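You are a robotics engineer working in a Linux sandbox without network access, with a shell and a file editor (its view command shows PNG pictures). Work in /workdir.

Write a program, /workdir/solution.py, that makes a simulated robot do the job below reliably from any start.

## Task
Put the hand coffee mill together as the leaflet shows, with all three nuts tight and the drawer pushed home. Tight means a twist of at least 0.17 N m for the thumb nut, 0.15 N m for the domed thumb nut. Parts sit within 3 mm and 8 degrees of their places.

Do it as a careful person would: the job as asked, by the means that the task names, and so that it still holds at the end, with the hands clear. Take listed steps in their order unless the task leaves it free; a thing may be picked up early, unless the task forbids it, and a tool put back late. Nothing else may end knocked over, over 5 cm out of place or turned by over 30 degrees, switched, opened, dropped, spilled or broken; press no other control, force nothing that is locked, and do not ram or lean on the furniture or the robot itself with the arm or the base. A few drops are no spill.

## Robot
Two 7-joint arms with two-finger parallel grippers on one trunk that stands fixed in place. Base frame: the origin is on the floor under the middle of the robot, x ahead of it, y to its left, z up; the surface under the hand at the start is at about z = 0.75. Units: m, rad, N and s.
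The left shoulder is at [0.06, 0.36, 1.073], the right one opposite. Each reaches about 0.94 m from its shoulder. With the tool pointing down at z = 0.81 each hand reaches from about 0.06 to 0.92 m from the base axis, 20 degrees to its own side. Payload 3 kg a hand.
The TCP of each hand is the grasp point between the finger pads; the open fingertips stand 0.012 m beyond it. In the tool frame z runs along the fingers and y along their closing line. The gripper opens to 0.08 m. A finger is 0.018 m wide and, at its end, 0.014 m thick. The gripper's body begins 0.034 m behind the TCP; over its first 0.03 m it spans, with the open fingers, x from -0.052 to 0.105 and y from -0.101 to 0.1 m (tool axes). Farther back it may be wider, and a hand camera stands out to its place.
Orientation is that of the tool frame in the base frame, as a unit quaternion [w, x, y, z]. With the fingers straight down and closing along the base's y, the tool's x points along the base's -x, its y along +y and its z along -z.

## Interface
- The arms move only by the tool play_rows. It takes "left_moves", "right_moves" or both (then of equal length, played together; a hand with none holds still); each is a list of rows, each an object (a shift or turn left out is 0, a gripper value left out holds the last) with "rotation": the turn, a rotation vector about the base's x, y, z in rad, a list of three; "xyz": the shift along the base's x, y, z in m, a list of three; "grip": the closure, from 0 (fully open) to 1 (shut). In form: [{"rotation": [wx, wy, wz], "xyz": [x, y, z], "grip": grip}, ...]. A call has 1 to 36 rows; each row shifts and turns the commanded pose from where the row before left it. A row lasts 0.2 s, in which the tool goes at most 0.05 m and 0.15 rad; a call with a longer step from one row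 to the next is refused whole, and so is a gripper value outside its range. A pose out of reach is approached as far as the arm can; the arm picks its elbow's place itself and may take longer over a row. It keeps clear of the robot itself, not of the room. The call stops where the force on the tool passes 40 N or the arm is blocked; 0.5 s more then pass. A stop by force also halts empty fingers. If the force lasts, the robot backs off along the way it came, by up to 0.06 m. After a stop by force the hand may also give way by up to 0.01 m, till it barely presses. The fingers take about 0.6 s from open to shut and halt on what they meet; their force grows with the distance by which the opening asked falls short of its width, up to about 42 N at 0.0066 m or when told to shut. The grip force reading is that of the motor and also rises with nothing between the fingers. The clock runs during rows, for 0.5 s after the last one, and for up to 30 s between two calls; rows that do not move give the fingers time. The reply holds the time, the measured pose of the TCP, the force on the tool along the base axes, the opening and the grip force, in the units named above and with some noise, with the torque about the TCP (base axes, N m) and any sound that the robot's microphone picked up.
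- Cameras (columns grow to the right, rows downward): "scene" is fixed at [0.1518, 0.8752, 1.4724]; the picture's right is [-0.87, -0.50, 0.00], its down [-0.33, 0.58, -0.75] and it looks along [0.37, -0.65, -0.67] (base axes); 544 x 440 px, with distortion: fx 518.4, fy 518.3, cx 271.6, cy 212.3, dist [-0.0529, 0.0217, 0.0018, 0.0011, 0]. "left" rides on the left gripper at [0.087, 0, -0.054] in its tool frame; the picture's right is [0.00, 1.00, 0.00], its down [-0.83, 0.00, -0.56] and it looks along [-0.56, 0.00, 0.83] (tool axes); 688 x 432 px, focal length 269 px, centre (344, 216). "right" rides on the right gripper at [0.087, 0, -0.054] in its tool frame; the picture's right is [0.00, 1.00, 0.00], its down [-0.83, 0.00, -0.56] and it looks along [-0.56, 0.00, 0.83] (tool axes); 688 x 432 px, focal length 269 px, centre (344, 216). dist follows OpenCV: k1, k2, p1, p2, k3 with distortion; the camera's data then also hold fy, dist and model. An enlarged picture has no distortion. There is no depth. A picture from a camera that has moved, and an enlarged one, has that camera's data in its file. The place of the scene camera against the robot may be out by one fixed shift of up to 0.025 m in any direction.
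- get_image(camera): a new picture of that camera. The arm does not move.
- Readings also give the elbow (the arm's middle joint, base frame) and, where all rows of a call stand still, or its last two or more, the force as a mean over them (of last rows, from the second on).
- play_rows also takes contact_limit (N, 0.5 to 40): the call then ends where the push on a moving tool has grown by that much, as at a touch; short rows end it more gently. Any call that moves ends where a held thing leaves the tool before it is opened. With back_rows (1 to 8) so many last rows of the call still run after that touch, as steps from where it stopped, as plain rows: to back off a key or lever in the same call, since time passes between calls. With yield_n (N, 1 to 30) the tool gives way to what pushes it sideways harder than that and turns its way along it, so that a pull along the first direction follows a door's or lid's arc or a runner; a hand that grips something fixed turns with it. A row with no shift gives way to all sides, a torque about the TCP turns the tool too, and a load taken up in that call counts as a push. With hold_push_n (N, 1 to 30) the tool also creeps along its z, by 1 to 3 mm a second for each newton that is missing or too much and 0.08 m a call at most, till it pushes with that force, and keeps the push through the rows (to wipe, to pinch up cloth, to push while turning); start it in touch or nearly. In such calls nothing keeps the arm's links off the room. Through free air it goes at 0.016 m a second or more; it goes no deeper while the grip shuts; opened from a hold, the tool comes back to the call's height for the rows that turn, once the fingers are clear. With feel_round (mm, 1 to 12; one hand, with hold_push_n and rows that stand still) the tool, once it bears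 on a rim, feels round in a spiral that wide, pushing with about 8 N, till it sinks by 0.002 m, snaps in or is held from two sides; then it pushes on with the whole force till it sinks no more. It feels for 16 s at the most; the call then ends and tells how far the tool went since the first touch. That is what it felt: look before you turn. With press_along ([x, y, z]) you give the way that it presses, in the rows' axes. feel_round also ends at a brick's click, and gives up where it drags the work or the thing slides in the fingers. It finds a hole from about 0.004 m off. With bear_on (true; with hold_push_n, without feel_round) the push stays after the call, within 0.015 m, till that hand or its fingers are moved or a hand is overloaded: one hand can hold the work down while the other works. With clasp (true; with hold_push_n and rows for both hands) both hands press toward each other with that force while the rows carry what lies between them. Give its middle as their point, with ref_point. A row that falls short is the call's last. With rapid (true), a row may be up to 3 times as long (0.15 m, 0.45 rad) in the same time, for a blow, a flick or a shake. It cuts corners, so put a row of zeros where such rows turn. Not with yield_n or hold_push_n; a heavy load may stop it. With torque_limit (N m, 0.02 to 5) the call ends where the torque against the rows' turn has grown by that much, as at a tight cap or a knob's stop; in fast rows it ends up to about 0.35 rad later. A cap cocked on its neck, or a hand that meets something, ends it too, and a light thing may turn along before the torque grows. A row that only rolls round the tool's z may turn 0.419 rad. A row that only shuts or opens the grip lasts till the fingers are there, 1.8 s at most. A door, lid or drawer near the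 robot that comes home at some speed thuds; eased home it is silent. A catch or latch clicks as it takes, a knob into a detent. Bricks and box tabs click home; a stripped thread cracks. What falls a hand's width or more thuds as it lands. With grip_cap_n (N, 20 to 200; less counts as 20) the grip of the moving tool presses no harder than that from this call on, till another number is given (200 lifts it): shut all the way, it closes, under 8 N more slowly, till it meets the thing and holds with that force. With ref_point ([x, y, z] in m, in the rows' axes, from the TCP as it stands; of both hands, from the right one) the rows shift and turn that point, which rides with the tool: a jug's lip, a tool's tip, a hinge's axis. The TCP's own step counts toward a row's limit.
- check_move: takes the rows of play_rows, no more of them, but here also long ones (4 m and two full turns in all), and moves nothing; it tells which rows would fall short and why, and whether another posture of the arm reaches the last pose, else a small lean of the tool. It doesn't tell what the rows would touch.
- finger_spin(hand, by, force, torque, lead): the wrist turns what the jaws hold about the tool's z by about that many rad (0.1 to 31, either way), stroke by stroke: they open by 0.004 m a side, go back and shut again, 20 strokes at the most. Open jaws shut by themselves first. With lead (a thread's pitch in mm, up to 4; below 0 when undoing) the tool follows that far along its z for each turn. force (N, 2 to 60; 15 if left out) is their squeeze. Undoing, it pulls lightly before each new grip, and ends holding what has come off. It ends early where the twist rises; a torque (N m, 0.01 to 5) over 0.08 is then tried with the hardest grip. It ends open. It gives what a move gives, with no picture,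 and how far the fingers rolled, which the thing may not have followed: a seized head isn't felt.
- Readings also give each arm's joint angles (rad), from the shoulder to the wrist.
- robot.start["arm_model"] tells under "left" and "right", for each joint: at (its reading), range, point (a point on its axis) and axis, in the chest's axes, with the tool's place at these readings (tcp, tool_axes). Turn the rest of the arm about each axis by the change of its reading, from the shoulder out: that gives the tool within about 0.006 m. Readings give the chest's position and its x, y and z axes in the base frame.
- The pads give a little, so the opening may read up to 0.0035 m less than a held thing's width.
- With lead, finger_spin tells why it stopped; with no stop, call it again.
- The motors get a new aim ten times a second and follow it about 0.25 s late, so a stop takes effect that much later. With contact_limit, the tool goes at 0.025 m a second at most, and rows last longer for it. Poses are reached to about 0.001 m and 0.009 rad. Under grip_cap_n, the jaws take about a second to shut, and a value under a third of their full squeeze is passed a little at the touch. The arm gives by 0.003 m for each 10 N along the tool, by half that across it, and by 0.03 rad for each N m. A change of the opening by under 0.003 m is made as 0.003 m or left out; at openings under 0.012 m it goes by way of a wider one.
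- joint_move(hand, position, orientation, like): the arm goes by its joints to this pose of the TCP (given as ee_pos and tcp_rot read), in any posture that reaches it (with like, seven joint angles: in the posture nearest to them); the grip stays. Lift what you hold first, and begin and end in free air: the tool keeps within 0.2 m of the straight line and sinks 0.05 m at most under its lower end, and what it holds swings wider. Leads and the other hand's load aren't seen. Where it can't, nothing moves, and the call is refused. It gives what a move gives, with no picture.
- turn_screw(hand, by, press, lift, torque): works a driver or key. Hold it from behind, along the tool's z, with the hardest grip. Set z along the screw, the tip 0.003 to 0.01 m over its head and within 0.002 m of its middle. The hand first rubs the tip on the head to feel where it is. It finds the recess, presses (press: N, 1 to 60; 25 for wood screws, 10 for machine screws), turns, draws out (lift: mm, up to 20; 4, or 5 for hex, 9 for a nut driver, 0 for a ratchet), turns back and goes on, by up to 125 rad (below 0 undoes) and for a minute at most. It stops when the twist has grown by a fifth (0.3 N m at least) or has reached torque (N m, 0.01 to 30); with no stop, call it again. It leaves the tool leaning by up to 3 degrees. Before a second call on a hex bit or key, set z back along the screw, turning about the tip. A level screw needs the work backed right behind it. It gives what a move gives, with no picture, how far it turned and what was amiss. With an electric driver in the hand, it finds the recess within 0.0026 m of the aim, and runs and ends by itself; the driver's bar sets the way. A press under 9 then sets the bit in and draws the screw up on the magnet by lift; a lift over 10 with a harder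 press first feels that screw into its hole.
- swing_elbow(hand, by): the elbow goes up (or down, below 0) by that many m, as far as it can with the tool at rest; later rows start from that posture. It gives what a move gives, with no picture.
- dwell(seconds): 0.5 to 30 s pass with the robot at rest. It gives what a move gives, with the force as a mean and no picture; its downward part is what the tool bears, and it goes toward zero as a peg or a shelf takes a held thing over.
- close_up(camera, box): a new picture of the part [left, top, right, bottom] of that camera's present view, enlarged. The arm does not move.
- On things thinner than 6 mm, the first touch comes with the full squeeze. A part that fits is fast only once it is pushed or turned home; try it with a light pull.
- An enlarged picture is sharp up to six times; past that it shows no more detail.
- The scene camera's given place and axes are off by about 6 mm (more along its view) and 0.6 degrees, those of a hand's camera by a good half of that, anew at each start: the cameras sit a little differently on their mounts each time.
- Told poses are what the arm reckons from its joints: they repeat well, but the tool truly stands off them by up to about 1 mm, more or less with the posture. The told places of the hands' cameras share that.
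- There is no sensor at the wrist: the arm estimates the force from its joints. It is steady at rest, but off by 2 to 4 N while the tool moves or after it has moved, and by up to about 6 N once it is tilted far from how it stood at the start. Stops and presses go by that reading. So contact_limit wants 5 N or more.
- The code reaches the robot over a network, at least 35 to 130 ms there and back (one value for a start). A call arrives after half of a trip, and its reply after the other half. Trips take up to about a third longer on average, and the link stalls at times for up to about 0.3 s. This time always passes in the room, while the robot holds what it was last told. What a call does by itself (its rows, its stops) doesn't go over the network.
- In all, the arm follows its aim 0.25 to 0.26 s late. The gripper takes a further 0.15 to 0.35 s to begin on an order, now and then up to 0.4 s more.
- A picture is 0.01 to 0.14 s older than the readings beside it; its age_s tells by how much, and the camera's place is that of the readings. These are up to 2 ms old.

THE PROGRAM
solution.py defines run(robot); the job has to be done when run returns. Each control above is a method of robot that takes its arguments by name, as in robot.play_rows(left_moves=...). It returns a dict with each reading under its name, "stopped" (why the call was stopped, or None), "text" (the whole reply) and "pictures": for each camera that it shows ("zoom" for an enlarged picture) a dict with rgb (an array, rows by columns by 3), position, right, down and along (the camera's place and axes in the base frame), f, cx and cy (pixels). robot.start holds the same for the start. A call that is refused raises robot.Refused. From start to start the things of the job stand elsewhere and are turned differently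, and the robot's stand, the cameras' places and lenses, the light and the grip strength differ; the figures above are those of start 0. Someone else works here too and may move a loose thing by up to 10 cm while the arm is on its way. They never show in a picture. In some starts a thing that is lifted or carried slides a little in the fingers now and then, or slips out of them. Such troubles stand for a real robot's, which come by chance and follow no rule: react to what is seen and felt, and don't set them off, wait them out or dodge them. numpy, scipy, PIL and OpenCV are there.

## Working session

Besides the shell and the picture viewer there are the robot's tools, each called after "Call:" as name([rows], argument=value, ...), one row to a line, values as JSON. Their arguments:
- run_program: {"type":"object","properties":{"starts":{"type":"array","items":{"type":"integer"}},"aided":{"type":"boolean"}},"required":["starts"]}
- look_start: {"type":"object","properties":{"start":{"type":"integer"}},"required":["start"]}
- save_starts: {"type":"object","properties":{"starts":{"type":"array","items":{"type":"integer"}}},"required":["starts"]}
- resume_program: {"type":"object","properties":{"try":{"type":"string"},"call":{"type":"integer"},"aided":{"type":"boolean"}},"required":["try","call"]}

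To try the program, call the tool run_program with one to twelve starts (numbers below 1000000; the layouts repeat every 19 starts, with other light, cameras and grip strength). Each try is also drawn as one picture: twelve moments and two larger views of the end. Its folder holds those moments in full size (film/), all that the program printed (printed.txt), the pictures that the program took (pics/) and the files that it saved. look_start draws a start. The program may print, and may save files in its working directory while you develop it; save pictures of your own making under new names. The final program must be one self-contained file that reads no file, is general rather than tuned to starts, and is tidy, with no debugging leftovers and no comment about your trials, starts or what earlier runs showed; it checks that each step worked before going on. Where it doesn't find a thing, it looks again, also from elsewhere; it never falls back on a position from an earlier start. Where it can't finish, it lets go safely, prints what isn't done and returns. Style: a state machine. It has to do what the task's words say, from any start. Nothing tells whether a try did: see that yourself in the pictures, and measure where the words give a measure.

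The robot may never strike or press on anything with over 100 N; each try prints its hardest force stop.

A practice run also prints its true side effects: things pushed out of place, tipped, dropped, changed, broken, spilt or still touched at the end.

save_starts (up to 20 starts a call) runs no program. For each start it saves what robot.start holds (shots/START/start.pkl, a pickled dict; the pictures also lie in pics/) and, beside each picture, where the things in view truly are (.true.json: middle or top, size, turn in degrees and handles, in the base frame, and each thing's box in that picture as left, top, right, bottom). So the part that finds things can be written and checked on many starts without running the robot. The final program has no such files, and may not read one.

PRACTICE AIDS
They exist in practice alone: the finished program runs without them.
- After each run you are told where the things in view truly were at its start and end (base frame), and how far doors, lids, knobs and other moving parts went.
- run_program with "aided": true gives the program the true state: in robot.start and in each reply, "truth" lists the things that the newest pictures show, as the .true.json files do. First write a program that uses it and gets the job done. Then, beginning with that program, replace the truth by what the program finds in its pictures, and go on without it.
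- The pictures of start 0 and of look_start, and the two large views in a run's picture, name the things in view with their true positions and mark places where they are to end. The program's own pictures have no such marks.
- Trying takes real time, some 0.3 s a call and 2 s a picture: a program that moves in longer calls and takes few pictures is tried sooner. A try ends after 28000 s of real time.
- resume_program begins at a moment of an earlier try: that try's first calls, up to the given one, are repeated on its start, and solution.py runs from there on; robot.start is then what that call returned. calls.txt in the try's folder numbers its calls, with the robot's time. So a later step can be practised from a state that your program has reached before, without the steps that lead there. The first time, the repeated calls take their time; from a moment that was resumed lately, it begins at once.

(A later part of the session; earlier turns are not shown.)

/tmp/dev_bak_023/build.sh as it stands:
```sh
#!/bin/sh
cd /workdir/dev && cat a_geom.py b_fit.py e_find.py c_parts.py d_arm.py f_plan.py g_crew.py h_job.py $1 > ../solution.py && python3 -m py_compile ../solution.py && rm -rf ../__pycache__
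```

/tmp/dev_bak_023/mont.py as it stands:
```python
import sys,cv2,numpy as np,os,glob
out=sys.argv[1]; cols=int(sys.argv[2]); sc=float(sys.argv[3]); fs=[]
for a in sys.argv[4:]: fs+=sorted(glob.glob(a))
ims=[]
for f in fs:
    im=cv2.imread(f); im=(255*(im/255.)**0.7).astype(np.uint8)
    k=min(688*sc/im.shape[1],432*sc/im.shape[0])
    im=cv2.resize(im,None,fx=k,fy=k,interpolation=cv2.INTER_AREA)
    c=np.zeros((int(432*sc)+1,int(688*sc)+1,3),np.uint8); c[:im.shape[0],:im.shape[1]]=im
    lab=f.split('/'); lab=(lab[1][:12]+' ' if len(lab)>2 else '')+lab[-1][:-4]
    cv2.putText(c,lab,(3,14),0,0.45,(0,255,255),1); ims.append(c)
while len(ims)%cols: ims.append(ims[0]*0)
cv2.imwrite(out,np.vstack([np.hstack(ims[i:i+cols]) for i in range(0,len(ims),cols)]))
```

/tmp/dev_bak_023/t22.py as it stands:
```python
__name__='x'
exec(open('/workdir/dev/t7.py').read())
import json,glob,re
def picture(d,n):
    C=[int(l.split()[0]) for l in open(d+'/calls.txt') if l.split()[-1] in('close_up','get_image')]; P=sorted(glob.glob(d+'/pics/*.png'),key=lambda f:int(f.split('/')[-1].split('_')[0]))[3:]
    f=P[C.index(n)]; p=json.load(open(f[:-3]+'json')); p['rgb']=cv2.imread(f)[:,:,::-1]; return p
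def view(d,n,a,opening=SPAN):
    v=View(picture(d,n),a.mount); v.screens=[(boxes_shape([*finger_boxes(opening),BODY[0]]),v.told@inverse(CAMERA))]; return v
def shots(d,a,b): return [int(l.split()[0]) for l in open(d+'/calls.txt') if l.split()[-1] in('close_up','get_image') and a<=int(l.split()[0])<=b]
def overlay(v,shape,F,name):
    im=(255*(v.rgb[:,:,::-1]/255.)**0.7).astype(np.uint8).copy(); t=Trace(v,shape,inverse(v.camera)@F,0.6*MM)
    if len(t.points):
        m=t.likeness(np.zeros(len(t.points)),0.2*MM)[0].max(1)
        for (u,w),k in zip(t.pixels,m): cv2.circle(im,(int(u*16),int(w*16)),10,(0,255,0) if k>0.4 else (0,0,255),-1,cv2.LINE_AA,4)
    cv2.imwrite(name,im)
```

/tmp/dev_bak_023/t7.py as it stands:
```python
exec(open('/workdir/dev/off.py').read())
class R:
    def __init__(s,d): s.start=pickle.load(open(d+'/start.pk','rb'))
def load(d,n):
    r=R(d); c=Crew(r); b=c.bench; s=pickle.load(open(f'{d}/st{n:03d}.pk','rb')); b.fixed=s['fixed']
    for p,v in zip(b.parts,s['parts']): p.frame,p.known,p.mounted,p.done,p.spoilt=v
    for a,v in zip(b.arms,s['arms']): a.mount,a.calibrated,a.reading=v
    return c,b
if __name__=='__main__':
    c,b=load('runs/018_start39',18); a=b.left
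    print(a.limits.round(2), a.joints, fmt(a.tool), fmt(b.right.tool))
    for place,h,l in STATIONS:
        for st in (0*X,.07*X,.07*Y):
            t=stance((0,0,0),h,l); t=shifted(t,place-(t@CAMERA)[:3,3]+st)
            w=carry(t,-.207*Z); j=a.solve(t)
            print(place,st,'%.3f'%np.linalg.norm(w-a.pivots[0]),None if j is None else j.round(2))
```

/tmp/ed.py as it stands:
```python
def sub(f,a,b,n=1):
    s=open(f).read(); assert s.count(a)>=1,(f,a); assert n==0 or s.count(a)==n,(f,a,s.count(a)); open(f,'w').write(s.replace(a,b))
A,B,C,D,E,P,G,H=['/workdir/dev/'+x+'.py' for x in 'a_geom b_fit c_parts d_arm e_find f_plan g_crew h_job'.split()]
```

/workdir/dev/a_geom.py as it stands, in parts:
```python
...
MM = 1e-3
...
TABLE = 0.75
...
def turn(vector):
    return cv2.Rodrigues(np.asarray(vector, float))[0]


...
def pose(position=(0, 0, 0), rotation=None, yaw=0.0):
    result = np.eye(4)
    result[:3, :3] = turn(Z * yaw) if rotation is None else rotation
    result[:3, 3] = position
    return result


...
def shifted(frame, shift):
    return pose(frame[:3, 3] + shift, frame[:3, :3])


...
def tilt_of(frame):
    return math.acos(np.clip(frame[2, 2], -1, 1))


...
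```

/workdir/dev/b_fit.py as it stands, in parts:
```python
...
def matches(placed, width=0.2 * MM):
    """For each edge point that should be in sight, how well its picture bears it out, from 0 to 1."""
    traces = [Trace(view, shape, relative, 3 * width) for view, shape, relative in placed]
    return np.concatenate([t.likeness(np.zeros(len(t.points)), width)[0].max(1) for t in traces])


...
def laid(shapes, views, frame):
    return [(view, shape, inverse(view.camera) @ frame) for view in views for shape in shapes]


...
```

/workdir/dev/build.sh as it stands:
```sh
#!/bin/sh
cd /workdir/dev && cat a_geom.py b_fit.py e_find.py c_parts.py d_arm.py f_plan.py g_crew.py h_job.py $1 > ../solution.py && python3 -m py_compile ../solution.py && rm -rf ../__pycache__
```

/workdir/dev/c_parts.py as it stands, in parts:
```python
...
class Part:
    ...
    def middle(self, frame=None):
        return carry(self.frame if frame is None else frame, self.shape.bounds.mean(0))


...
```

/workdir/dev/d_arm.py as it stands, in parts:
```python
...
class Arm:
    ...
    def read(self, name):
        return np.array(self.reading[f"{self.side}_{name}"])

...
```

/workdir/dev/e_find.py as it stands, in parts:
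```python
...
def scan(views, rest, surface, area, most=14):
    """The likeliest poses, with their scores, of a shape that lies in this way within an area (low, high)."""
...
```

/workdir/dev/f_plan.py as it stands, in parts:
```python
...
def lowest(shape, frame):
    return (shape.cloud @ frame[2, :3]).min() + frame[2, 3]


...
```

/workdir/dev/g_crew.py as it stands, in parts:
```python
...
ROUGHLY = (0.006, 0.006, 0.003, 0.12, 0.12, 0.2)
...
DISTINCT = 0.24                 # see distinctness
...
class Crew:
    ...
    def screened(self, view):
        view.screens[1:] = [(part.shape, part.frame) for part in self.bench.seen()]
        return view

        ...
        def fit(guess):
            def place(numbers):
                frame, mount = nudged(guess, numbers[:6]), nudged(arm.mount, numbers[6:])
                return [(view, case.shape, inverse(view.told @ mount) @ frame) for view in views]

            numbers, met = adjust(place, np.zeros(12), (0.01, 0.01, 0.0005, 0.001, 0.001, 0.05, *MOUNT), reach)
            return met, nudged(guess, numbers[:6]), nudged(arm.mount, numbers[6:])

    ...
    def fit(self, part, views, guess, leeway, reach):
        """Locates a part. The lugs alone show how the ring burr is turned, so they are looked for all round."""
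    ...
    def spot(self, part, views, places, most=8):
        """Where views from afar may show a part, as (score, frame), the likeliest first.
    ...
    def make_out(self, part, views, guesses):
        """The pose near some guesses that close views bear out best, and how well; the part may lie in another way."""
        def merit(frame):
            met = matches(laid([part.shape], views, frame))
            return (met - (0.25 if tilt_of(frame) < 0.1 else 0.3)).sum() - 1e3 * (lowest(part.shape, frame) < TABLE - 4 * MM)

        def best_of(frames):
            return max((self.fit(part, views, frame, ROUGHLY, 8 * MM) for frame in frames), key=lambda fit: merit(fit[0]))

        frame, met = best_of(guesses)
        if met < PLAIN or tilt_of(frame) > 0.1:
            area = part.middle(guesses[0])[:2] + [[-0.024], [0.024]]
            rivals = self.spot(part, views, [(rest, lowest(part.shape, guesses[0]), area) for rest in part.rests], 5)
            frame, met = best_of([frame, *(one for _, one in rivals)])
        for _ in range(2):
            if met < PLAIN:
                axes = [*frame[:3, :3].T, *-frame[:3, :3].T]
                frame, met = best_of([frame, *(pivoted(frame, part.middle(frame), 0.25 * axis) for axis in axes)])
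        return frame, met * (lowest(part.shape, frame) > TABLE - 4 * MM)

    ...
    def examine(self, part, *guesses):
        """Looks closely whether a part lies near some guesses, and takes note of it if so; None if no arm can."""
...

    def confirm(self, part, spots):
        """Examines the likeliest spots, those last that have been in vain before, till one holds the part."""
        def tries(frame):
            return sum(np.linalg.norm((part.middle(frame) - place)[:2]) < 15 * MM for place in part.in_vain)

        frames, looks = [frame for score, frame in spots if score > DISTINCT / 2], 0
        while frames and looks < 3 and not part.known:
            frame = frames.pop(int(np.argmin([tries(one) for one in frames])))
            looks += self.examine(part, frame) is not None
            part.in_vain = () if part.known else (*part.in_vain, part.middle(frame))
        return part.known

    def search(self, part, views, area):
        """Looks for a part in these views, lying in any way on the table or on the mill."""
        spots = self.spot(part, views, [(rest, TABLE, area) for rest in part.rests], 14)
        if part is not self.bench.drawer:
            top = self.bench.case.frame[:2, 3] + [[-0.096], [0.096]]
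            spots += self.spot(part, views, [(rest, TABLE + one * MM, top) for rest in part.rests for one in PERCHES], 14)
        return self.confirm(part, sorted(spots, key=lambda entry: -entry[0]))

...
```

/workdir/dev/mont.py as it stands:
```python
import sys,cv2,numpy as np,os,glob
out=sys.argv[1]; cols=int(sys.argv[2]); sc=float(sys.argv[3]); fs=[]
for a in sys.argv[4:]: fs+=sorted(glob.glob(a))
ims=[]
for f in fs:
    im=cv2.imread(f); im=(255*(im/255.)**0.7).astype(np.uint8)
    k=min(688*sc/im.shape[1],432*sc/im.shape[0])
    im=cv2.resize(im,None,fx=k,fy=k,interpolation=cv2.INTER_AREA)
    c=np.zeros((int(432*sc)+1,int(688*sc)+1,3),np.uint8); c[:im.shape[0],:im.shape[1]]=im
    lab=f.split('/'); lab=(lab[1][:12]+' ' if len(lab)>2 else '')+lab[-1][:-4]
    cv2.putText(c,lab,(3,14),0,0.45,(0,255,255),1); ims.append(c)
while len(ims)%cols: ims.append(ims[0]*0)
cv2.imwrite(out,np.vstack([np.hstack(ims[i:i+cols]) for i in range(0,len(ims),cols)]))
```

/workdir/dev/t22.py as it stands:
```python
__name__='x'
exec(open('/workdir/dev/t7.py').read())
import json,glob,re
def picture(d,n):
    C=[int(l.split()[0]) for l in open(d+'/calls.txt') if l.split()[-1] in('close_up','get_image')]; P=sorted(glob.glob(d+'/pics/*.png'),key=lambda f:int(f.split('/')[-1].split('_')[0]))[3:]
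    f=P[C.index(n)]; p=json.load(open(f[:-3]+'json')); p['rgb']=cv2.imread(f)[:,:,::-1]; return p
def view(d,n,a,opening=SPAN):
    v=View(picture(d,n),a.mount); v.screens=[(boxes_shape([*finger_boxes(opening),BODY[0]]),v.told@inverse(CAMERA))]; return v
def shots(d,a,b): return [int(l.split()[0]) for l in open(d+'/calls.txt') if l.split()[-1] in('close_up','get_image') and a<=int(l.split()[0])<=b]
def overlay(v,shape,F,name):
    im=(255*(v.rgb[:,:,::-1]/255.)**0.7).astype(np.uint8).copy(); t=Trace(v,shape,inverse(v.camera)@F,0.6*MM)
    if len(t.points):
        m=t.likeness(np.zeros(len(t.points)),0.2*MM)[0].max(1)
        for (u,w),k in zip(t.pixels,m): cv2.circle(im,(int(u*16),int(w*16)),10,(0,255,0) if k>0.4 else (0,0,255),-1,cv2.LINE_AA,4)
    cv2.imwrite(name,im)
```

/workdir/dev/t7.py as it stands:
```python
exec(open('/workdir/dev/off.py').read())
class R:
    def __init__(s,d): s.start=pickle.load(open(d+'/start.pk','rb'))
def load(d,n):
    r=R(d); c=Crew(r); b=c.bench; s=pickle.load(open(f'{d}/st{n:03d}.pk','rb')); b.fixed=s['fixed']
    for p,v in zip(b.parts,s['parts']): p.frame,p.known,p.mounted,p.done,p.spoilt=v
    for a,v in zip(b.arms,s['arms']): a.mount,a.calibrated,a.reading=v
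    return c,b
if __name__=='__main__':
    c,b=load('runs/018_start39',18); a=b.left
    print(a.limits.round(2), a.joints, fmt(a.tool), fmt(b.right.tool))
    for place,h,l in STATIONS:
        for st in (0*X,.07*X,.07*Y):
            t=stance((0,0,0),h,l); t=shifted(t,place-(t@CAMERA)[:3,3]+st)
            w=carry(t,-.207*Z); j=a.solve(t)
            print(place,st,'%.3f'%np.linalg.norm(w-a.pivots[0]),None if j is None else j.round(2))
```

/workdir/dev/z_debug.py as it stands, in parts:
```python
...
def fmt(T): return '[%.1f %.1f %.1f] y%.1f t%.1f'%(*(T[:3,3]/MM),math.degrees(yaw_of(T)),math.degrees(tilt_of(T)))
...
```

View /workdir/m1.png

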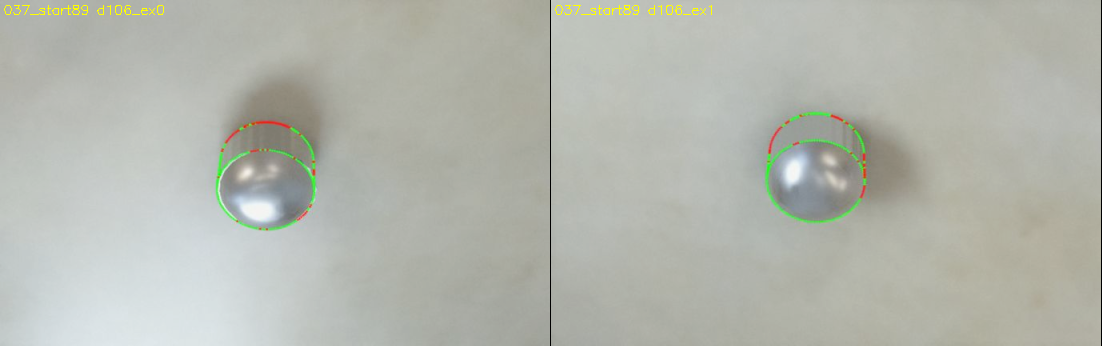

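```bash
cd /workdir; sed -n '425,436p' runs/037_start89/calls.txt; ls runs/037_start89/st4*; cat > dev/t29.py <<'E'
exec(open('/workdir/dev/t22.py').read())
d='runs/037_start89'; c,b=load(d,int(sorted(glob.glob(d+'/st44*.pk'))[0][-6:-3])); p=b.dome
V=[c.screened(view(d,n,b.left)) for n in shots(d,427,433)][-2:]
print([fmt(v.camera) for v in V]); print([r.up.round(2) for r in p.rests])
g=pose((.8213,-.0798,.7653),turn(X*math.pi))
area=p.middle(g)[:2]+[[-.024],[.024]]
for h in (lowest(p.shape,g),TABLE):
  for r in p.rests:
    print(h,r.up.round(1),[(round(s,2),fmt(f)) for s,f in scan(V,r,h,area)], [(round(s,2),fmt(f)) for s,f in c.spot(p,V,[(r,h,area)],5)])
print(c.fit(p,V,pose((.822,-.081,.75)),ROUGHLY,8*MM))
E
OMP_NUM_THREADS=1 python3 dev/t29.py
```

```text
425 774.8 s get_image
426 777.4 s play_rows
427 777.5 s get_image
428 791.8 s play_rows
429 797.4 s play_rows
430 797.5 s close_up
431 800.8 s play_rows
432 801.8 s swing_elbow
433 801.9 s close_up
434 808.1 s play_rows
435 812.2 s play_rows
436 812.3 s close_up
runs/037_start89/st415.pk
runs/037_start89/st442.pk
runs/037_start89/st467.pk
runs/037_start89/st491.pk
['[706.8 -39.3 942.8] yaw 70.5 tilt 145.88', '[771.8 -233.6 1000.5] yaw 162.3 tilt 145.75']
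[array([0., 0., 1.]), array([-0.07, -0.02, -1.  ]), array([-0.54,  0.84, -0.  ])]
0.7458 [0. 0. 1.] [(0.58, '[813.3 -75.8 745.8] yaw 0.0 tilt 0.00'), (0.2, '[853.3 -85.8 745.8] yaw 0.0 tilt 0.00'), (0.14, '[815.3 -43.8 745.8] yaw 0.0 tilt 0.00'), (0.08, '[845.3 -55.8 745.8] yaw 0.0 tilt 0.00')] [(np.float64(0.06), '[814.2 -77.7 746.3] yaw 0.5 tilt 10.96'), (np.float64(0.03), '[852.0 -90.0 744.6] yaw -0.0 tilt 4.56'), (np.float64(0.01), '[814.3 -45.1 745.7] yaw -0.0 tilt 5.20'), (np.float64(0.01), '[839.6 -59.6 747.1] yaw 0.0 tilt 3.09')]
0.7458 [-0.1 -0.  -1. ] [(0.59, '[810.9 -75.9 765.3] yaw -144.0 tilt 175.91'), (0.2, '[856.9 -91.9 765.3] yaw -144.0 tilt 175.91'), (0.18, '[816.9 -45.9 765.3] yaw -144.0 tilt 175.91'), (0.09, '[880.9 -53.9 765.3] yaw -144.0 tilt 175.91')] [(np.float64(0.08), '[811.1 -77.4 766.0] yaw -143.5 tilt 169.34'), (np.float64(0.03), '[854.4 -89.7 766.6] yaw -144.0 tilt 175.94'), (np.float64(0.02), '[814.9 -48.1 764.9] yaw -144.2 tilt 176.98'), (np.float64(0.01), '[881.2 -53.2 764.6] yaw -144.0 tilt 173.83')]
0.7458 [-0.5  0.8 -0. ] [(0.43, '[815.9 -84.8 758.2] yaw 135.6 tilt 90.00'), (0.31, '[858.6 -102.7 758.2] yaw 161.3 tilt 90.00'), (0.17, '[802.7 -44.5 758.2] yaw 7.0 tilt 90.00'), (0.09, '[888.7 -48.5 758.2] yaw 7.0 tilt 90.00')] [(np.float64(0.13), '[817.5 -86.7 761.9] yaw 139.3 tilt 94.94'), (np.float64(0.02), '[856.6 -100.9 756.3] yaw 169.0 tilt 90.66'), (np.float64(0.02), '[802.2 -46.7 759.2] yaw 7.3 tilt 91.49'), (np.float64(0.01), '[884.9 -50.1 759.9] yaw 5.2 tilt 87.53')]
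0.75 [0. 0. 1.] [(0.6, '[811.3 -75.8 750.0] yaw 0.0 tilt 0.00'), (0.22, '[847.3 -87.8 750.0] yaw 0.0 tilt 0.00'), (0.16, '[815.3 -43.8 750.0] yaw 0.0 tilt 0.00'), (0.07, '[845.3 -55.8 750.0] yaw 0.0 tilt 0.00')] [(np.float64(0.05), '[811.4 -77.1 749.5] yaw -0.0 tilt 0.01'), (np.float64(0.04), '[846.7 -87.5 750.5] yaw 0.0 tilt 0.01'), (np.float64(0.01), '[846.8 -57.4 750.0] yaw 0.0 tilt 0.00'), (np.float64(0.0), '[814.2 -46.0 750.0] yaw 0.0 tilt 0.01')]
0.75 [-0.1 -0.  -1. ] [(0.57, '[810.9 -77.9 769.5] yaw -144.0 tilt 175.91'), (0.2, '[814.9 -45.9 769.5] yaw -144.0 tilt 175.91'), (0.18, '[856.9 -91.9 769.5] yaw -144.0 tilt 175.91'), (0.09, '[878.9 -51.9 769.5] yaw -144.0 tilt 175.91')] [(np.float64(0.05), '[812.2 -52.3 769.8] yaw -144.1 tilt 175.91'), (np.float64(0.05), '[812.8 -78.1 769.4] yaw -144.7 tilt 175.91'), (np.float64(0.04), '[852.8 -89.4 769.0] yaw -144.0 tilt 175.91'), (np.float64(0.01), '[878.8 -53.2 769.3] yaw -144.0 tilt 175.91')]
0.75 [-0.5  0.8 -0. ] [(0.44, '[818.3 -84.0 762.4] yaw 109.9 tilt 90.00'), (0.33, '[856.6 -100.7 762.4] yaw 161.3 tilt 90.00'), (0.17, '[800.7 -44.5 762.4] yaw 7.0 tilt 90.00'), (0.09, '[882.7 -48.5 762.4] yaw 7.0 tilt 90.00')] [(np.float64(0.11), '[816.6 -84.5 761.6] yaw 112.4 tilt 89.99'), (np.float64(0.01), '[800.9 -45.8 762.3] yaw 8.3 tilt 90.00'), (np.float64(0.01), '[854.5 -100.4 762.5] yaw 163.9 tilt 90.00'), (np.float64(0.01), '[882.0 -49.6 762.6] yaw 6.6 tilt 90.00')]
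(array([[ 9.94843325e-01,  4.33861071e-04,  1.01422730e-01,
         8.21175598e-01],
       [-7.11004762e-04,  9.99996112e-01,  2.69642669e-03,
        -8.19307068e-02],
       [-1.01421166e-01, -2.75463414e-03,  9.94839766e-01,
         7.55089469e-01],
       [ 0.00000000e+00,  0.00000000e+00,  0.00000000e+00,
         1.00000000e+00]]), np.float64(0.4144868476328762))
```

```bash
cd /workdir; sed -i 's/view(d,n,b.left)/view(d,n,b.right)/' dev/t29.py; cat >> dev/t29.py <<'E'
for k,v in enumerate(V): overlay(v,p.shape,c.fit(p,V,pose((.822,-.081,.75)),ROUGHLY,8*MM)[0],'/tmp/o%d.png'%k)
E
OMP_NUM_THREADS=1 python3 dev/t29.py | sed 's/np.float64//g' | cut -c1-420; grep calib runs/037_start89/log.txt;  python3 dev/mont.py m1.png 2 0.8 /tmp/o0.png /tmp/o1.png
```

```text
['[700.8 -34.0 947.7] yaw 70.1 tilt 145.88', '[766.6 -239.7 1005.4] yaw 161.9 tilt 145.74']
[array([0., 0., 1.]), array([-0.07, -0.02, -1.  ]), array([-0.54,  0.84, -0.  ])]
0.7458 [0. 0. 1.] [(0.56, '[809.3 -73.8 745.8] yaw 0.0 tilt 0.00'), (0.2, '[849.3 -89.8 745.8] yaw 0.0 tilt 0.00'), (0.16, '[813.3 -43.8 745.8] yaw 0.0 tilt 0.00'), (0.11, '[845.3 -55.8 745.8] yaw 0.0 tilt 0.00')] [((0.08), '[812.6 -74.8 743.9] yaw 0.3 tilt 9.78'), ((0.06), '[847.1 -87.3 746.1] yaw -0.0 tilt 0.94'), ((0.01), '[843.1 -57.1 748.4] yaw -0.0 tilt 2.07'), ((0.0), '[812.7 -43.0 743.8] yaw -0.0 tilt 3.14')]
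0.7458 [-0.1 -0.  -1. ] [(0.53, '[808.9 -75.9 765.3] yaw -144.0 tilt 175.91'), (0.19, '[854.9 -91.9 765.3] yaw -144.0 tilt 175.91'), (0.17, '[814.9 -43.9 765.3] yaw -144.0 tilt 175.91'), (0.09, '[878.9 -49.9 765.3] yaw -144.0 tilt 175.91')] [((0.08), '[808.8 -76.5 765.5] yaw -143.8 tilt 171.20'), ((0.04), '[852.9 -88.9 764.2] yaw -143.9 tilt 175.82'), ((0.01), '[812.2 -47.1 763.1] yaw -144.0 tilt 174.80'), ((0.01), '
0.7458 [-0.5  0.8 -0. ] [(0.45, '[818.3 -84.0 758.2] yaw 109.9 tilt 90.00'), (0.31, '[856.6 -100.7 758.2] yaw 161.3 tilt 90.00'), (0.2, '[816.0 -48.9 758.2] yaw -18.7 tilt 90.00'), (0.09, '[884.7 -48.5 758.2] yaw 7.0 tilt 90.00')] [((0.13), '[817.1 -84.7 756.0] yaw 117.9 tilt 93.22'), ((0.05), '[814.1 -50.3 762.8] yaw -17.1 tilt 95.15'), ((0.02), '[853.1 -100.6 755.1] yaw 163.3 tilt 92.94'), ((0.01), '[885.9 -48.6 75
0.75 [0. 0. 1.] [(0.53, '[807.3 -73.8 750.0] yaw 0.0 tilt 0.00'), (0.2, '[849.3 -85.8 750.0] yaw 0.0 tilt 0.00'), (0.15, '[813.3 -43.8 750.0] yaw 0.0 tilt 0.00'), (0.09, '[845.3 -55.8 750.0] yaw 0.0 tilt 0.00')] [((0.08), '[808.9 -75.2 749.1] yaw -0.0 tilt 0.01'), ((0.03), '[845.4 -86.0 749.3] yaw 0.0 tilt 0.01'), ((0.02), '[843.5 -56.5 750.2] yaw -0.0 tilt 0.01'), ((0.01), '[812.2 -47.0 750.1] yaw -0.0 tilt 0.01')]
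0.75 [-0.1 -0.  -1. ] [(0.5, '[804.9 -73.9 769.5] yaw -144.0 tilt 175.91'), (0.19, '[850.9 -87.9 769.5] yaw -144.0 tilt 175.91'), (0.17, '[814.9 -49.9 769.5] yaw -144.0 tilt 175.91'), (0.09, '[874.9 -49.9 769.5] yaw -144.0 tilt 175.91')] [((0.07), '[808.2 -75.6 769.6] yaw -143.8 tilt 175.93'), ((0.05), '[816.1 -52.8 768.7] yaw -143.6 tilt 175.90'), ((0.02), '[846.6 -86.4 769.7] yaw -144.0 tilt 175.91'), ((0.01), '[87
0.75 [-0.5  0.8 -0. ] [(0.45, '[817.4 -81.9 762.4] yaw -121.6 tilt 90.00'), (0.32, '[854.6 -90.7 762.4] yaw 161.3 tilt 90.00'), (0.2, '[814.0 -48.9 762.4] yaw -18.7 tilt 90.00'), (0.09, '[880.7 -46.5 762.4] yaw 7.0 tilt 90.00')] [((0.06), '[817.0 -80.1 762.6] yaw -118.0 tilt 90.00'), ((0.05), '[813.0 -51.1 762.7] yaw -20.6 tilt 90.00'), ((0.01), '[852.8 -90.2 761.6] yaw 158.6 tilt 89.99'), ((0.01), '[880.9 -47.4 762.
(array([[ 9.99973896e-01,  1.62825480e-05,  7.22542519e-03,
         8.22063140e-01],
       [ 1.14141834e-05,  9.99992653e-01, -3.83317425e-03,
        -8.19885139e-02],
       [-7.22543452e-03,  3.83315666e-03,  9.99966549e-01,
         7.49827870e-01],
       [ 0.00000000e+00,  0.00000000e+00,  0.00000000e+00,
         1.00000000e+00]]), (0.6043970760286205))
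  47.0 c39    calib left [-0.33  2.19  1.55] [-0.0015  0.0008 -0.007 ] met 0.61 [662.6 210.5 750.0] y91.8 t0.0
  74.7 c47    calib left [-0.71  3.15  1.05] [ 0.0003  0.0017 -0.0063] met 0.66 [662.3 210.3 750.2] y-88.2 t0.0
 196.2 c90    calib right [ 2.24 -0.24 -7.18] [ 0.0003 -0.007  -0.0043] met 0.69 [662.6 209.1 750.4] y-88.3 t0.0
1089.1 c560    calib left [-0.53  3.4   0.96] [ 0.0011  0.0016 -0.006 ] met 0.64 [660.6 213.7 750.1] y-88.9 t0.0
```

```bash
cd /workdir; python3 - <<'E'
exec(open('/tmp/ed.py').read())
sub(G,'''            met = matches(laid([part.shape], views, frame))
            return (met - (0.25 if tilt_of(frame) < 0.1 else 0.3)).sum() - 1e3 * (lowest(part.shape, frame) < TABLE - 4 * MM)
''','''            rise = lowest(part.shape, frame) - TABLE
            doubt = 0.25 + 0.05 * (tilt_of(frame) > 0.1) + 0.12 * (4 * MM < rise < 30 * MM) + (rise < -4 * MM)
            return (matches(laid([part.shape], views, frame)) - doubt).sum()
''')
sub(G,'''            area = part.middle(guesses[0])[:2] + [[-0.024], [0.024]]
            rivals = self.spot(part, views, [(rest, lowest(part.shape, guesses[0]), area) for rest in part.rests], 5)
            frame, met = best_of([frame, *(one for _, one in rivals)])
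''','''            (x, y, _), z = part.middle(frame), max(lowest(part.shape, guesses[0]), TABLE)
            area = part.middle(guesses[0])[:2] + [[-0.023], [0.023]]
            rivals = [one for _, one in self.spot(part, views, [(rest, z, area) for rest in part.rests], 5)]
            rivals += [shifted(rest.frame, (x, y, z)) for rest in part.rests if len(rest.yaws) == 1]
            frame, met = best_of([frame, *rivals])
''')
s=open(G).read(); a=s.index("    def confirm("); b=s.index("    def search(self")
s=s[:a]+'''    def confirm(self, part, spots):
        """Examines the likeliest spots till one holds the part; those that were in vain before count for less."""
        def near(frame, place):
            return np.linalg.norm((part.middle(frame) - place)[:2]) < 15 * MM

        def promise(spot):
            return spot[0] * 0.6 ** sum(near(spot[1], place) for place in part.in_vain)

        spots, looks = sorted((spot for spot in spots if spot[0] > DISTINCT / 2), key=promise, reverse=True), 0
        while spots and looks < 3 and not part.known:
            place = part.middle(spots[0][1])
            looks += self.examine(part, *(frame for _, frame in spots if near(frame, place))) is not None
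            spots = [spot for spot in spots if not near(spot[1], place)]
            part.in_vain = () if part.known else (*part.in_vain, place)
        return part.known

'''+s[b:]
open(G,'w').write(s)
sub(G,"return self.confirm(part, sorted(spots, key=lambda entry: -entry[0]))","return self.confirm(part, spots)")
E
cat >> dev/t29.py <<'E'
r=c.make_out(p,V,[g]); print('MAKE',fmt(r[0]),r[1])
E
cat dev/off.py | head -12; sh dev/build.sh z_debug.py; OMP_NUM_THREADS=1 python3 dev/t29.py | grep MAKE; grep -n "def shifted" -A3 dev/a_geom.py
```

```text
import sys,time,pickle; sys.path.insert(0,'/workdir/dev'); import sv,lay
for f in 'a_geom b_fit e_find c_parts d_arm f_plan g_crew h_job'.split(): exec(compile(open(f'/workdir/dev/{f}.py').read(),f,'exec'))
NM={'mill case':'case','burr spindle':'spindle','ring burr':'ring','hopper':'hopper','thumb nut':'nut','thrust collar':'collar','crank':'crank','domed thumb nut':'dome','grounds drawer':'drawer'}
def tp(t): n=NM[t['name']]; return pose(t['centre'][:2]+[TABLE],yaw=math.radians(t['yaw']))@pose({'crank':(-.0438,0,0),'drawer':(0,-.0447,0)}.get(n,(0,0,0)))
def fmt(T): return '[%.1f %.1f %.1f] yaw %.1f tilt %.2f'%(*(T[:3,3]/MM),math.degrees(yaw_of(T)),math.degrees(tilt_of(T)))
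class R0:
    def __init__(s,k): s.start=pickle.load(open(f'/workdir/shots/{k}/start.pkl','rb'))
def bench(k):
    r=R0(k); b=Bench(Arm(r,'left'),Arm(r,'right')); T=lay.truth(k); nuts=list(b.nuts); fx=[]
    for t in T:
        n=NM.get(t['name'])
        if n:
MAKE [822.1 -82.0 749.8] yaw 14.3 tilt 0.44 0.6051653414393998
54:def shifted(frame, shift):
55-    return pose(frame[:3, 3] + shift, frame[:3, :3])
56-
57-
```

Call:
run_program(starts=[94,95,96,97,98,99,100,101,102,103])

```text
start 94: the program ran to its end; ended at 1405 s after 734 calls; force stops 0; side effects: none; picture: runs/038_start94/film.png
truly, at the start (base frame, m): mill case middle [0.696, 0.194, 0.802], turned 180.0 degrees; burr spindle middle [0.483, 0.374, 0.808], turned 124.0 degrees; ring burr middle [0.56, 0.357, 0.765], turned 0.0 degrees; hopper middle [0.725, 0.531, 0.777], turned -68.0 degrees; thrust collar middle [0.572, 0.179, 0.754], turned -160.0 degrees; crank middle [0.82, -0.044, 0.769], turned -61.0 degrees; grounds drawer middle [0.615, -0.019, 0.771], turned -48.0 degrees; thumb nut middle [0.448, 0.266, 0.759], turned 10.0 degrees; thumb nut middle [0.44, 0.162, 0.759], turned 161.0 degrees; domed thumb nut middle [0.714, 0.393, 0.76], turned 23.0 degrees; mint syrup middle [0.608, -0.24, 0.816], turned -87.0 degrees; vanilla syrup middle [0.678, -0.165, 0.816], turned -84.0 degrees
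truly, at the end (base frame, m): mill case middle [0.7, 0.196, 0.802], turned -180.0 degrees; burr spindle middle [0.699, 0.195, 0.862], turned -5.0 degrees; ring burr middle [0.699, 0.195, 0.832], turned 180.0 degrees; hopper middle [0.699, 0.195, 0.864], turned -135.0 degrees; thrust collar middle [0.699, 0.195, 0.895], turned 121.0 degrees; crank middle [0.655, 0.193, 0.918], turned -178.0 degrees; grounds drawer middle [0.7, 0.215, 0.783], turned -180.0 degrees; thumb nut middle [0.642, 0.137, 0.85], turned -85.0 degrees; thumb nut middle [0.757, 0.254, 0.85], turned 130.0 degrees; domed thumb nut middle [0.698, 0.195, 0.919], turned -75.0 degrees
spindle: the spindle has begun to slide in the fingers
spindle: the part slipped out of the fingers
second thumb nut: no hand can get at it
second thumb nut: no hand can get at it as it lay
second thumb nut: no hand can get at it as it lay
second thumb nut: there is no room to turn it
The mill is put together.

start 95: the program ran to its end; ended at 1019 s after 596 calls; force stops 0; side effects: none; picture: runs/038_start95/film.png
truly, at the start (base frame, m): mill case middle [0.622, 0.269, 0.802], turned -2.0 degrees; burr spindle middle [0.753, 0.283, 0.808], turned -66.0 degrees; ring burr middle [0.444, 0.287, 0.765], turned -62.0 degrees; hopper middle [0.667, 0.592, 0.777], turned 71.0 degrees; thrust collar middle [0.553, 0.385, 0.754], turned -53.0 degrees; crank middle [0.488, 0.1, 0.769], turned 25.0 degrees; grounds drawer middle [0.495, -0.053, 0.771], turned 137.0 degrees; thumb nut middle [0.44, 0.187, 0.759], turned -108.0 degrees; thumb nut middle [0.771, 0.056, 0.759], turned 58.0 degrees; domed thumb nut middle [0.756, 0.195, 0.76], turned 28.0 degrees; vanilla syrup middle [0.628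, -0.165, 0.816], turned -84.0 degrees; mint syrup middle [0.558, -0.24, 0.816], turned -87.0 degrees; cherry syrup middle [0.718, -0.245, 0.816], turned -98.0 degrees
truly, at the end (base frame, m): mill case middle [0.593, 0.268, 0.802], turned -2.0 degrees; burr spindle middle [0.593, 0.268, 0.862], turned -97.0 degrees; ring burr middle [0.593, 0.268, 0.832], turned -1.0 degrees; hopper middle [0.593, 0.268, 0.864], turned 43.0 degrees; thrust collar middle [0.593, 0.268, 0.895], turned -53.0 degrees; crank middle [0.638, 0.267, 0.918], turned -1.0 degrees; grounds drawer middle [0.593, 0.248, 0.783], turned -2.0 degrees; thumb nut middle [0.533, 0.211, 0.85], turned -125.0 degrees; thumb nut middle [0.652, 0.324, 0.85], turned 39.0 degrees; domed thumb nut middle [0.594, 0.268, 0.919], turned -47.0 degrees
first thumb nut: the part slipped out of the fingers
The mill is put together.

start 96: the program ran to its end; ended at 914 s after 555 calls; force stops 0; side effects: none; picture: runs/038_start96/film.png
truly, at the start (base frame, m): mill case middle [0.762, 0.296, 0.802], turned -173.0 degrees; burr spindle middle [0.595, 0.226, 0.808], turned 99.0 degrees; ring burr middle [0.505, 0.415, 0.765], turned 16.0 degrees; hopper middle [0.659, 0.554, 0.777], turned 93.0 degrees; thrust collar middle [0.67, 0.421, 0.754], turned 147.0 degrees; crank middle [0.773, 0.014, 0.769], turned 175.0 degrees; grounds drawer middle [0.533, 0.049, 0.771], turned 93.0 degrees; thumb nut middle [0.58, 0.327, 0.759], turned 117.0 degrees; thumb nut middle [0.576, 0.43, 0.759], turned 60.0 degrees; domed thumb nut middle [0.565, 0.161, 0.76], turned -77.0 degrees; mint syrup middle [0.608, -0.19, 0.816], turned -87.0 degrees; vanilla syrup middle [0.678, -0.115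, 0.816], turned -84.0 degrees
truly, at the end (base frame, m): mill case middle [0.729, 0.293, 0.802], turned -156.0 degrees; burr spindle middle [0.729, 0.293, 0.862], turned -161.0 degrees; ring burr middle [0.729, 0.293, 0.832], turned 24.0 degrees; hopper middle [0.73, 0.293, 0.864], turned 69.0 degrees; thrust collar middle [0.729, 0.293, 0.895], turned 37.0 degrees; crank middle [0.689, 0.274, 0.918], turned -155.0 degrees; grounds drawer middle [0.721, 0.31, 0.783], turned -156.0 degrees; thumb nut middle [0.7, 0.216, 0.85], turned 158.0 degrees; thumb nut middle [0.758, 0.369, 0.85], turned -3.0 degrees; domed thumb nut middle [0.729, 0.293, 0.919], turned -26.0 degrees
The mill is put together.

start 97: the program ran to its end; ended at 1045 s after 610 calls; force stops 0; side effects: none; picture: runs/038_start97/film.png
truly, at the start (base frame, m): mill case middle [0.657, 0.207, 0.802], turned -170.0 degrees; burr spindle middle [0.522, 0.324, 0.808], turned -53.0 degrees; ring burr middle [0.606, 0.408, 0.765], turned 15.0 degrees; hopper middle [0.667, 0.592, 0.777], turned 137.0 degrees; thrust collar middle [0.683, 0.371, 0.754], turned 58.0 degrees; crank middle [0.429, 0.275, 0.769], turned -64.0 degrees; grounds drawer middle [0.849, -0.067, 0.771], turned -55.0 degrees; thumb nut middle [0.673, 0.05, 0.759], turned 152.0 degrees; thumb nut middle [0.471, 0.05, 0.759], turned 157.0 degrees; domed thumb nut middle [0.604, -0.068, 0.76], turned 22.0 degrees; mint syrup middle [0.558, -0.24, 0.816], turned -87.0 degrees; vanilla syrup middle [0.628, -0.165, 0.816], turned -84.0 degrees
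truly, at the end (base frame, m): mill case middle [0.662, 0.208, 0.802], turned -169.0 degrees; burr spindle middle [0.661, 0.208, 0.862], turned 95.0 degrees; ring burr middle [0.662, 0.208, 0.832], turned 11.0 degrees; hopper middle [0.661, 0.208, 0.864], turned 56.0 degrees; thrust collar middle [0.661, 0.208, 0.895], turned -6.0 degrees; crank middle [0.618, 0.199, 0.918], turned -169.0 degrees; grounds drawer middle [0.657, 0.227, 0.783], turned -169.0 degrees; thumb nut middle [0.616, 0.14, 0.85], turned -34.0 degrees; thumb nut middle [0.707, 0.276, 0.85], turned 123.0 degrees; domed thumb nut middle [0.66, 0.208, 0.919], turned 85.0 degrees
The mill is put together.

start 98: the program ran to its end; ended at 1322 s after 820 calls; force stops 0; side effects: none; picture: runs/038_start98/film.png
truly, at the start (base frame, m): mill case middle [0.664, 0.262, 0.802], turned -85.0 degrees; burr spindle middle [0.655, 0.105, 0.808], turned -68.0 degrees; ring burr middle [0.533, 0.33, 0.765], turned -1.0 degrees; hopper middle [0.692, 0.539, 0.777], turned 176.0 degrees; thrust collar middle [0.766, 0.393, 0.754], turned 95.0 degrees; crank middle [0.72, 0.065, 0.769], turned -95.0 degrees; grounds drawer middle [0.492, 0.065, 0.771], turned -1.0 degrees; thumb nut middle [0.666, -0.007, 0.759], turned 155.0 degrees; thumb nut middle [0.785, 0.035, 0.759], turned 41.0 degrees; domed thumb nut middle [0.573, 0.389, 0.76], turned 84.0 degrees; vanilla syrup middle [0.628, -0.165, 0.816], turned -84.0 degrees; mint syrup middle [0.558, -0.24, 0.816], turned -87.0 degrees; cherry syrup middle [0.718, -0.245, 0.816], turned -98.0 degrees
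truly, at the end (base frame, m): mill case middle [0.672, 0.283, 0.802], turned -59.0 degrees; hopper middle [0.673, 0.283, 0.864], turned 166.0 degrees; crank middle [0.696, 0.245, 0.918], turned -59.0 degrees; grounds drawer middle [0.655, 0.274, 0.783], turned -59.0 degrees; thumb nut middle [0.752, 0.264, 0.85], turned 141.0 degrees; thumb nut middle [0.592, 0.303, 0.85], turned -100.0 degrees
drawer: the drawer does not go home
drawer: the drawer does not go home
drawer: the drawer does not go home
drawer: the drawer does not go home
drawer: the drawer does not go home
drawer: the drawer does not go home
drawer: the drawer does not go home
drawer: the drawer does not go home
Not done: drawer.

start 99: the program ran to its end; ended at 731 s after 388 calls; force stops 0; side effects: none; picture: runs/038_start99/film.png
truly, at the start (base frame, m): mill case middle [0.695, 0.292, 0.802], turned 57.0 degrees; burr spindle middle [0.626, 0.599, 0.808], turned 93.0 degrees; ring burr middle [0.5, 0.31, 0.765], turned -161.0 degrees; hopper middle [0.429, 0.484, 0.777], turned 103.0 degrees; thrust collar middle [0.529, 0.22, 0.754], turned -83.0 degrees; crank middle [0.621, 0.076, 0.769], turned 99.0 degrees; grounds drawer middle [0.472, 0.026, 0.771], turned 129.0 degrees; thumb nut middle [0.775, 0.089, 0.759], turned -76.0 degrees; thumb nut middle [0.725, 0.097, 0.759], turned 93.0 degrees; domed thumb nut middle [0.464, 0.207, 0.76], turned -128.0 degrees; vanilla syrup middle [0.628, -0.165, 0.816], turned -84.0 degrees; mint syrup middle [0.558, -0.24, 0.816], turned -87.0 degrees; cherry syrup middle [0.718, -0.245, 0.816], turned -98.0 degrees
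truly, at the end (base frame, m): mill case middle [0.66, 0.263, 0.802], turned -6.0 degrees; burr spindle middle [0.661, 0.263, 0.862], turned 101.0 degrees; ring burr middle [0.66, 0.263, 0.832], turned 173.0 degrees; hopper middle [0.661, 0.263, 0.864], turned 39.0 degrees; thrust collar middle [0.381, 0.54, 0.754], turned -113.0 degrees; crank middle [0.561, 0.521, 0.769], turned 99.0 degrees; grounds drawer middle [0.472, 0.026, 0.771], turned 129.0 degrees; thumb nut middle [0.81, 0.127, 0.761], turned 133.0 degrees; thumb nut middle [0.44, 0.379, 0.759], turned 93.0 degrees; domed thumb nut middle [0.464, 0.207, 0.76], turned -128.0 degrees
first thumb nut: the part slipped out of the fingers
first thumb nut: the first thumb nut is nowhere to be seen
first thumb nut: the first thumb nut is nowhere to be seen
first thumb nut: the first thumb nut is nowhere to be seen
first thumb nut: no hand can get at it
first thumb nut: no hand can get at it as it lay
first thumb nut: no hand can get at it as it lay
first thumb nut: no hand can get at it as it lay
Not done: first thumb nut, second thumb nut, collar, crank, domed nut, drawer.

start 100: the program ran to its end; ended at 1024 s after 596 calls; force stops 0; side effects: none; picture: runs/038_start100/film.png
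truly, at the start (base frame, m): mill case middle [0.617, 0.328, 0.802], turned 152.0 degrees; burr spindle middle [0.708, 0.544, 0.808], turned -82.0 degrees; ring burr middle [0.615, 0.507, 0.765], turned -117.0 degrees; hopper middle [0.535, 0.667, 0.777], turned -180.0 degrees; thrust collar middle [0.528, 0.469, 0.754], turned 42.0 degrees; crank middle [0.655, -0.032, 0.769], turned 22.0 degrees; grounds drawer middle [0.574, 0.121, 0.771], turned 131.0 degrees; thumb nut middle [0.709, 0.171, 0.759], turned -158.0 degrees; thumb nut middle [0.709, 0.039, 0.759], turned -53.0 degrees; domed thumb nut middle [0.452, 0.155, 0.76], turned -129.0 degrees; vanilla syrup middle [0.578, -0.115, 0.816], turned -84.0 degrees; cherry syrup middle [0.668, -0.195, 0.816], turned -98.0 degrees; mint syrup middle [0.508, -0.19, 0.816], turned -87.0 degrees; mill leaflet middle [0.864, 0.309, 0.883], turned -91.0 degrees
truly, at the end (base frame, m): mill case middle [0.583, 0.301, 0.802], turned -163.0 degrees; burr spindle middle [0.583, 0.3, 0.862], turned 101.0 degrees; ring burr middle [0.584, 0.3, 0.832], turned -162.0 degrees; hopper middle [0.584, 0.3, 0.864], turned -118.0 degrees; thrust collar middle [0.583, 0.3, 0.895], turned -30.0 degrees; crank middle [0.541, 0.287, 0.918], turned -162.0 degrees; grounds drawer middle [0.578, 0.319, 0.783], turned -163.0 degrees; thumb nut middle [0.622, 0.373, 0.85], turned 34.0 degrees; thumb nut middle [0.545, 0.228, 0.85], turned -136.0 degrees; domed thumb nut middle [0.583, 0.3, 0.919], turned -92.0 degrees; syrup stand middle [0.563, -0.38, 0.767], turned -90.0 degrees
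The mill is put together.

start 101: the program ran to its end; ended at 1086 s after 539 calls; force stops 0; side effects: none; picture: runs/038_start101/film.png
truly, at the start (base frame, m): mill case middle [0.637, 0.263, 0.802], turned 174.0 degrees; burr spindle middle [0.763, 0.351, 0.808], turned 81.0 degrees; ring burr middle [0.601, 0.442, 0.765], turned 147.0 degrees; hopper middle [0.658, 0.597, 0.777], turned 120.0 degrees; thrust collar middle [0.51, 0.36, 0.754], turned 87.0 degrees; crank middle [0.706, 0.038, 0.769], turned 77.0 degrees; grounds drawer middle [0.356, 0.166, 0.771], turned -57.0 degrees; thumb nut middle [0.427, 0.376, 0.759], turned 166.0 degrees; thumb nut middle [0.593, 0.109, 0.759], turned 106.0 degrees; domed thumb nut middle [0.483, 0.093, 0.76], turned -20.0 degrees; vanilla syrup middle [0.628, -0.165, 0.816], turned -84.0 degrees; mint syrup middle [0.558, -0.24, 0.816], turned -87.0 degrees
truly, at the end (base frame, m): mill case middle [0.637, 0.264, 0.802], turned -171.0 degrees; burr spindle middle [0.637, 0.264, 0.862], turned -26.0 degrees; ring burr middle [0.573, 0.353, 0.773], turned 90.0 degrees; hopper middle [0.658, 0.597, 0.777], turned 120.0 degrees; thrust collar middle [0.46, 0.561, 0.754], turned 87.0 degrees; crank middle [0.706, 0.038, 0.769], turned 77.0 degrees; grounds drawer middle [0.356, 0.166, 0.771], turned -57.0 degrees; thumb nut middle [0.58, 0.481, 0.759], turned 143.0 degrees; thumb nut middle [0.441, -0.08, 0.759], turned 106.0 degrees; domed thumb nut middle [0.483, 0.093, 0.76], turned -20.0 degrees
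spindle: the spindle does not sit in the fingers as it should
ring burr: the part slipped out of the fingers
ring burr: the part slipped out of the fingers
ring burr: the part slipped out of the fingers
ring burr: no hand can get at it
ring burr: the ring burr is nowhere to be seen
ring burr: the ring burr is nowhere to be seen
ring burr: no hand can get at it as it lay
Not done: ring burr, hopper, first thumb nut, second thumb nut, collar, crank, domed nut, drawer.

start 102: the program ran to its end; ended at 1096 s after 659 calls; force stops 0; side effects: none; picture: runs/038_start102/film.png
truly, at the start (base frame, m): mill case middle [0.664, 0.305, 0.802], turned -91.0 degrees; burr spindle middle [0.491, 0.161, 0.808], turned 61.0 degrees; ring burr middle [0.405, 0.332, 0.765], turned 172.0 degrees; hopper middle [0.556, 0.62, 0.777], turned -159.0 degrees; thrust collar middle [0.493, 0.505, 0.754], turned 127.0 degrees; crank middle [0.602, 0.159, 0.769], turned 14.0 degrees; grounds drawer middle [0.536, 0.014, 0.771], turned -82.0 degrees; thumb nut middle [0.698, 0.181, 0.759], turned -101.0 degrees; thumb nut middle [0.532, 0.359, 0.759], turned 137.0 degrees; domed thumb nut middle [0.662, 0.425, 0.76], turned 1.0 degrees; vanilla syrup middle [0.578, -0.115, 0.816], turned -84.0 degrees; mint syrup middle [0.508, -0.19, 0.816], turned -87.0 degrees; cherry syrup middle [0.668, -0.195, 0.816], turned -98.0 degrees
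truly, at the end (base frame, m): mill case middle [0.599, 0.308, 0.802], turned -42.0 degrees; burr spindle middle [0.6, 0.308, 0.862], turned -49.0 degrees; ring burr middle [0.6, 0.308, 0.832], turned 138.0 degrees; hopper middle [0.6, 0.308, 0.864], turned -177.0 degrees; thrust collar middle [0.6, 0.308, 0.895], turned 102.0 degrees; grounds drawer middle [0.586, 0.294, 0.783], turned -42.0 degrees; thumb nut middle [0.518, 0.303, 0.85], turned 123.0 degrees; thumb nut middle [0.681, 0.313, 0.85], turned 116.0 degrees; domed thumb nut middle [0.601, 0.307, 0.919], turned 142.0 degrees; syrup stand middle [0.563, -0.38, 0.767], turned -90.0 degrees
The mill is put together.

start 103: the program ran to its end; ended at 1179 s after 674 calls; force stops 0; side effects: none; picture: runs/038_start103/film.png
truly, at the start (base frame, m): mill case middle [0.653, 0.28, 0.802], turned -175.0 degrees; burr spindle middle [0.664, 0.585, 0.808], turned 23.0 degrees; ring burr middle [0.4, 0.496, 0.765], turned -156.0 degrees; hopper middle [0.552, 0.527, 0.777], turned 106.0 degrees; thrust collar middle [0.392, 0.213, 0.754], turned -82.0 degrees; crank middle [0.74, 0.078, 0.769], turned -101.0 degrees; grounds drawer middle [0.571, 0.037, 0.771], turned -49.0 degrees; thumb nut middle [0.473, 0.291, 0.759], turned -128.0 degrees; thumb nut middle [0.868, 0.042, 0.759], turned 15.0 degrees; domed thumb nut middle [0.528, 0.368, 0.76], turned -127.0 degrees; vanilla syrup middle [0.578, -0.115, 0.816], turned -84.0 degrees; cherry syrup middle [0.668, -0.195, 0.816], turned -98.0 degrees; mint syrup middle [0.508, -0.19, 0.816], turned -87.0 degrees
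truly, at the end (base frame, m): mill case middle [0.596, 0.218, 0.802], turned -56.0 degrees; burr spindle middle [0.597, 0.218, 0.862], turned -151.0 degrees; ring burr middle [0.597, 0.218, 0.832], turned 124.0 degrees; hopper middle [0.597, 0.217, 0.864], turned 169.0 degrees; thrust collar middle [0.597, 0.217, 0.895], turned -65.0 degrees; crank middle [0.623, 0.181, 0.917], turned -55.0 degrees; grounds drawer middle [0.58, 0.207, 0.783], turned -56.0 degrees; thumb nut middle [0.676, 0.203, 0.85], turned 95.0 degrees; thumb nut middle [0.515, 0.234, 0.85], turned 33.0 degrees; domed thumb nut middle [0.597, 0.217, 0.919], turned -97.0 degrees; syrup stand middle [0.563, -0.38, 0.767], turned -90.0 degrees
second thumb nut: no hand can get at it
second thumb nut: no hand can get at it as it lay
drawer: no hand can get at it
The mill is put together.
```

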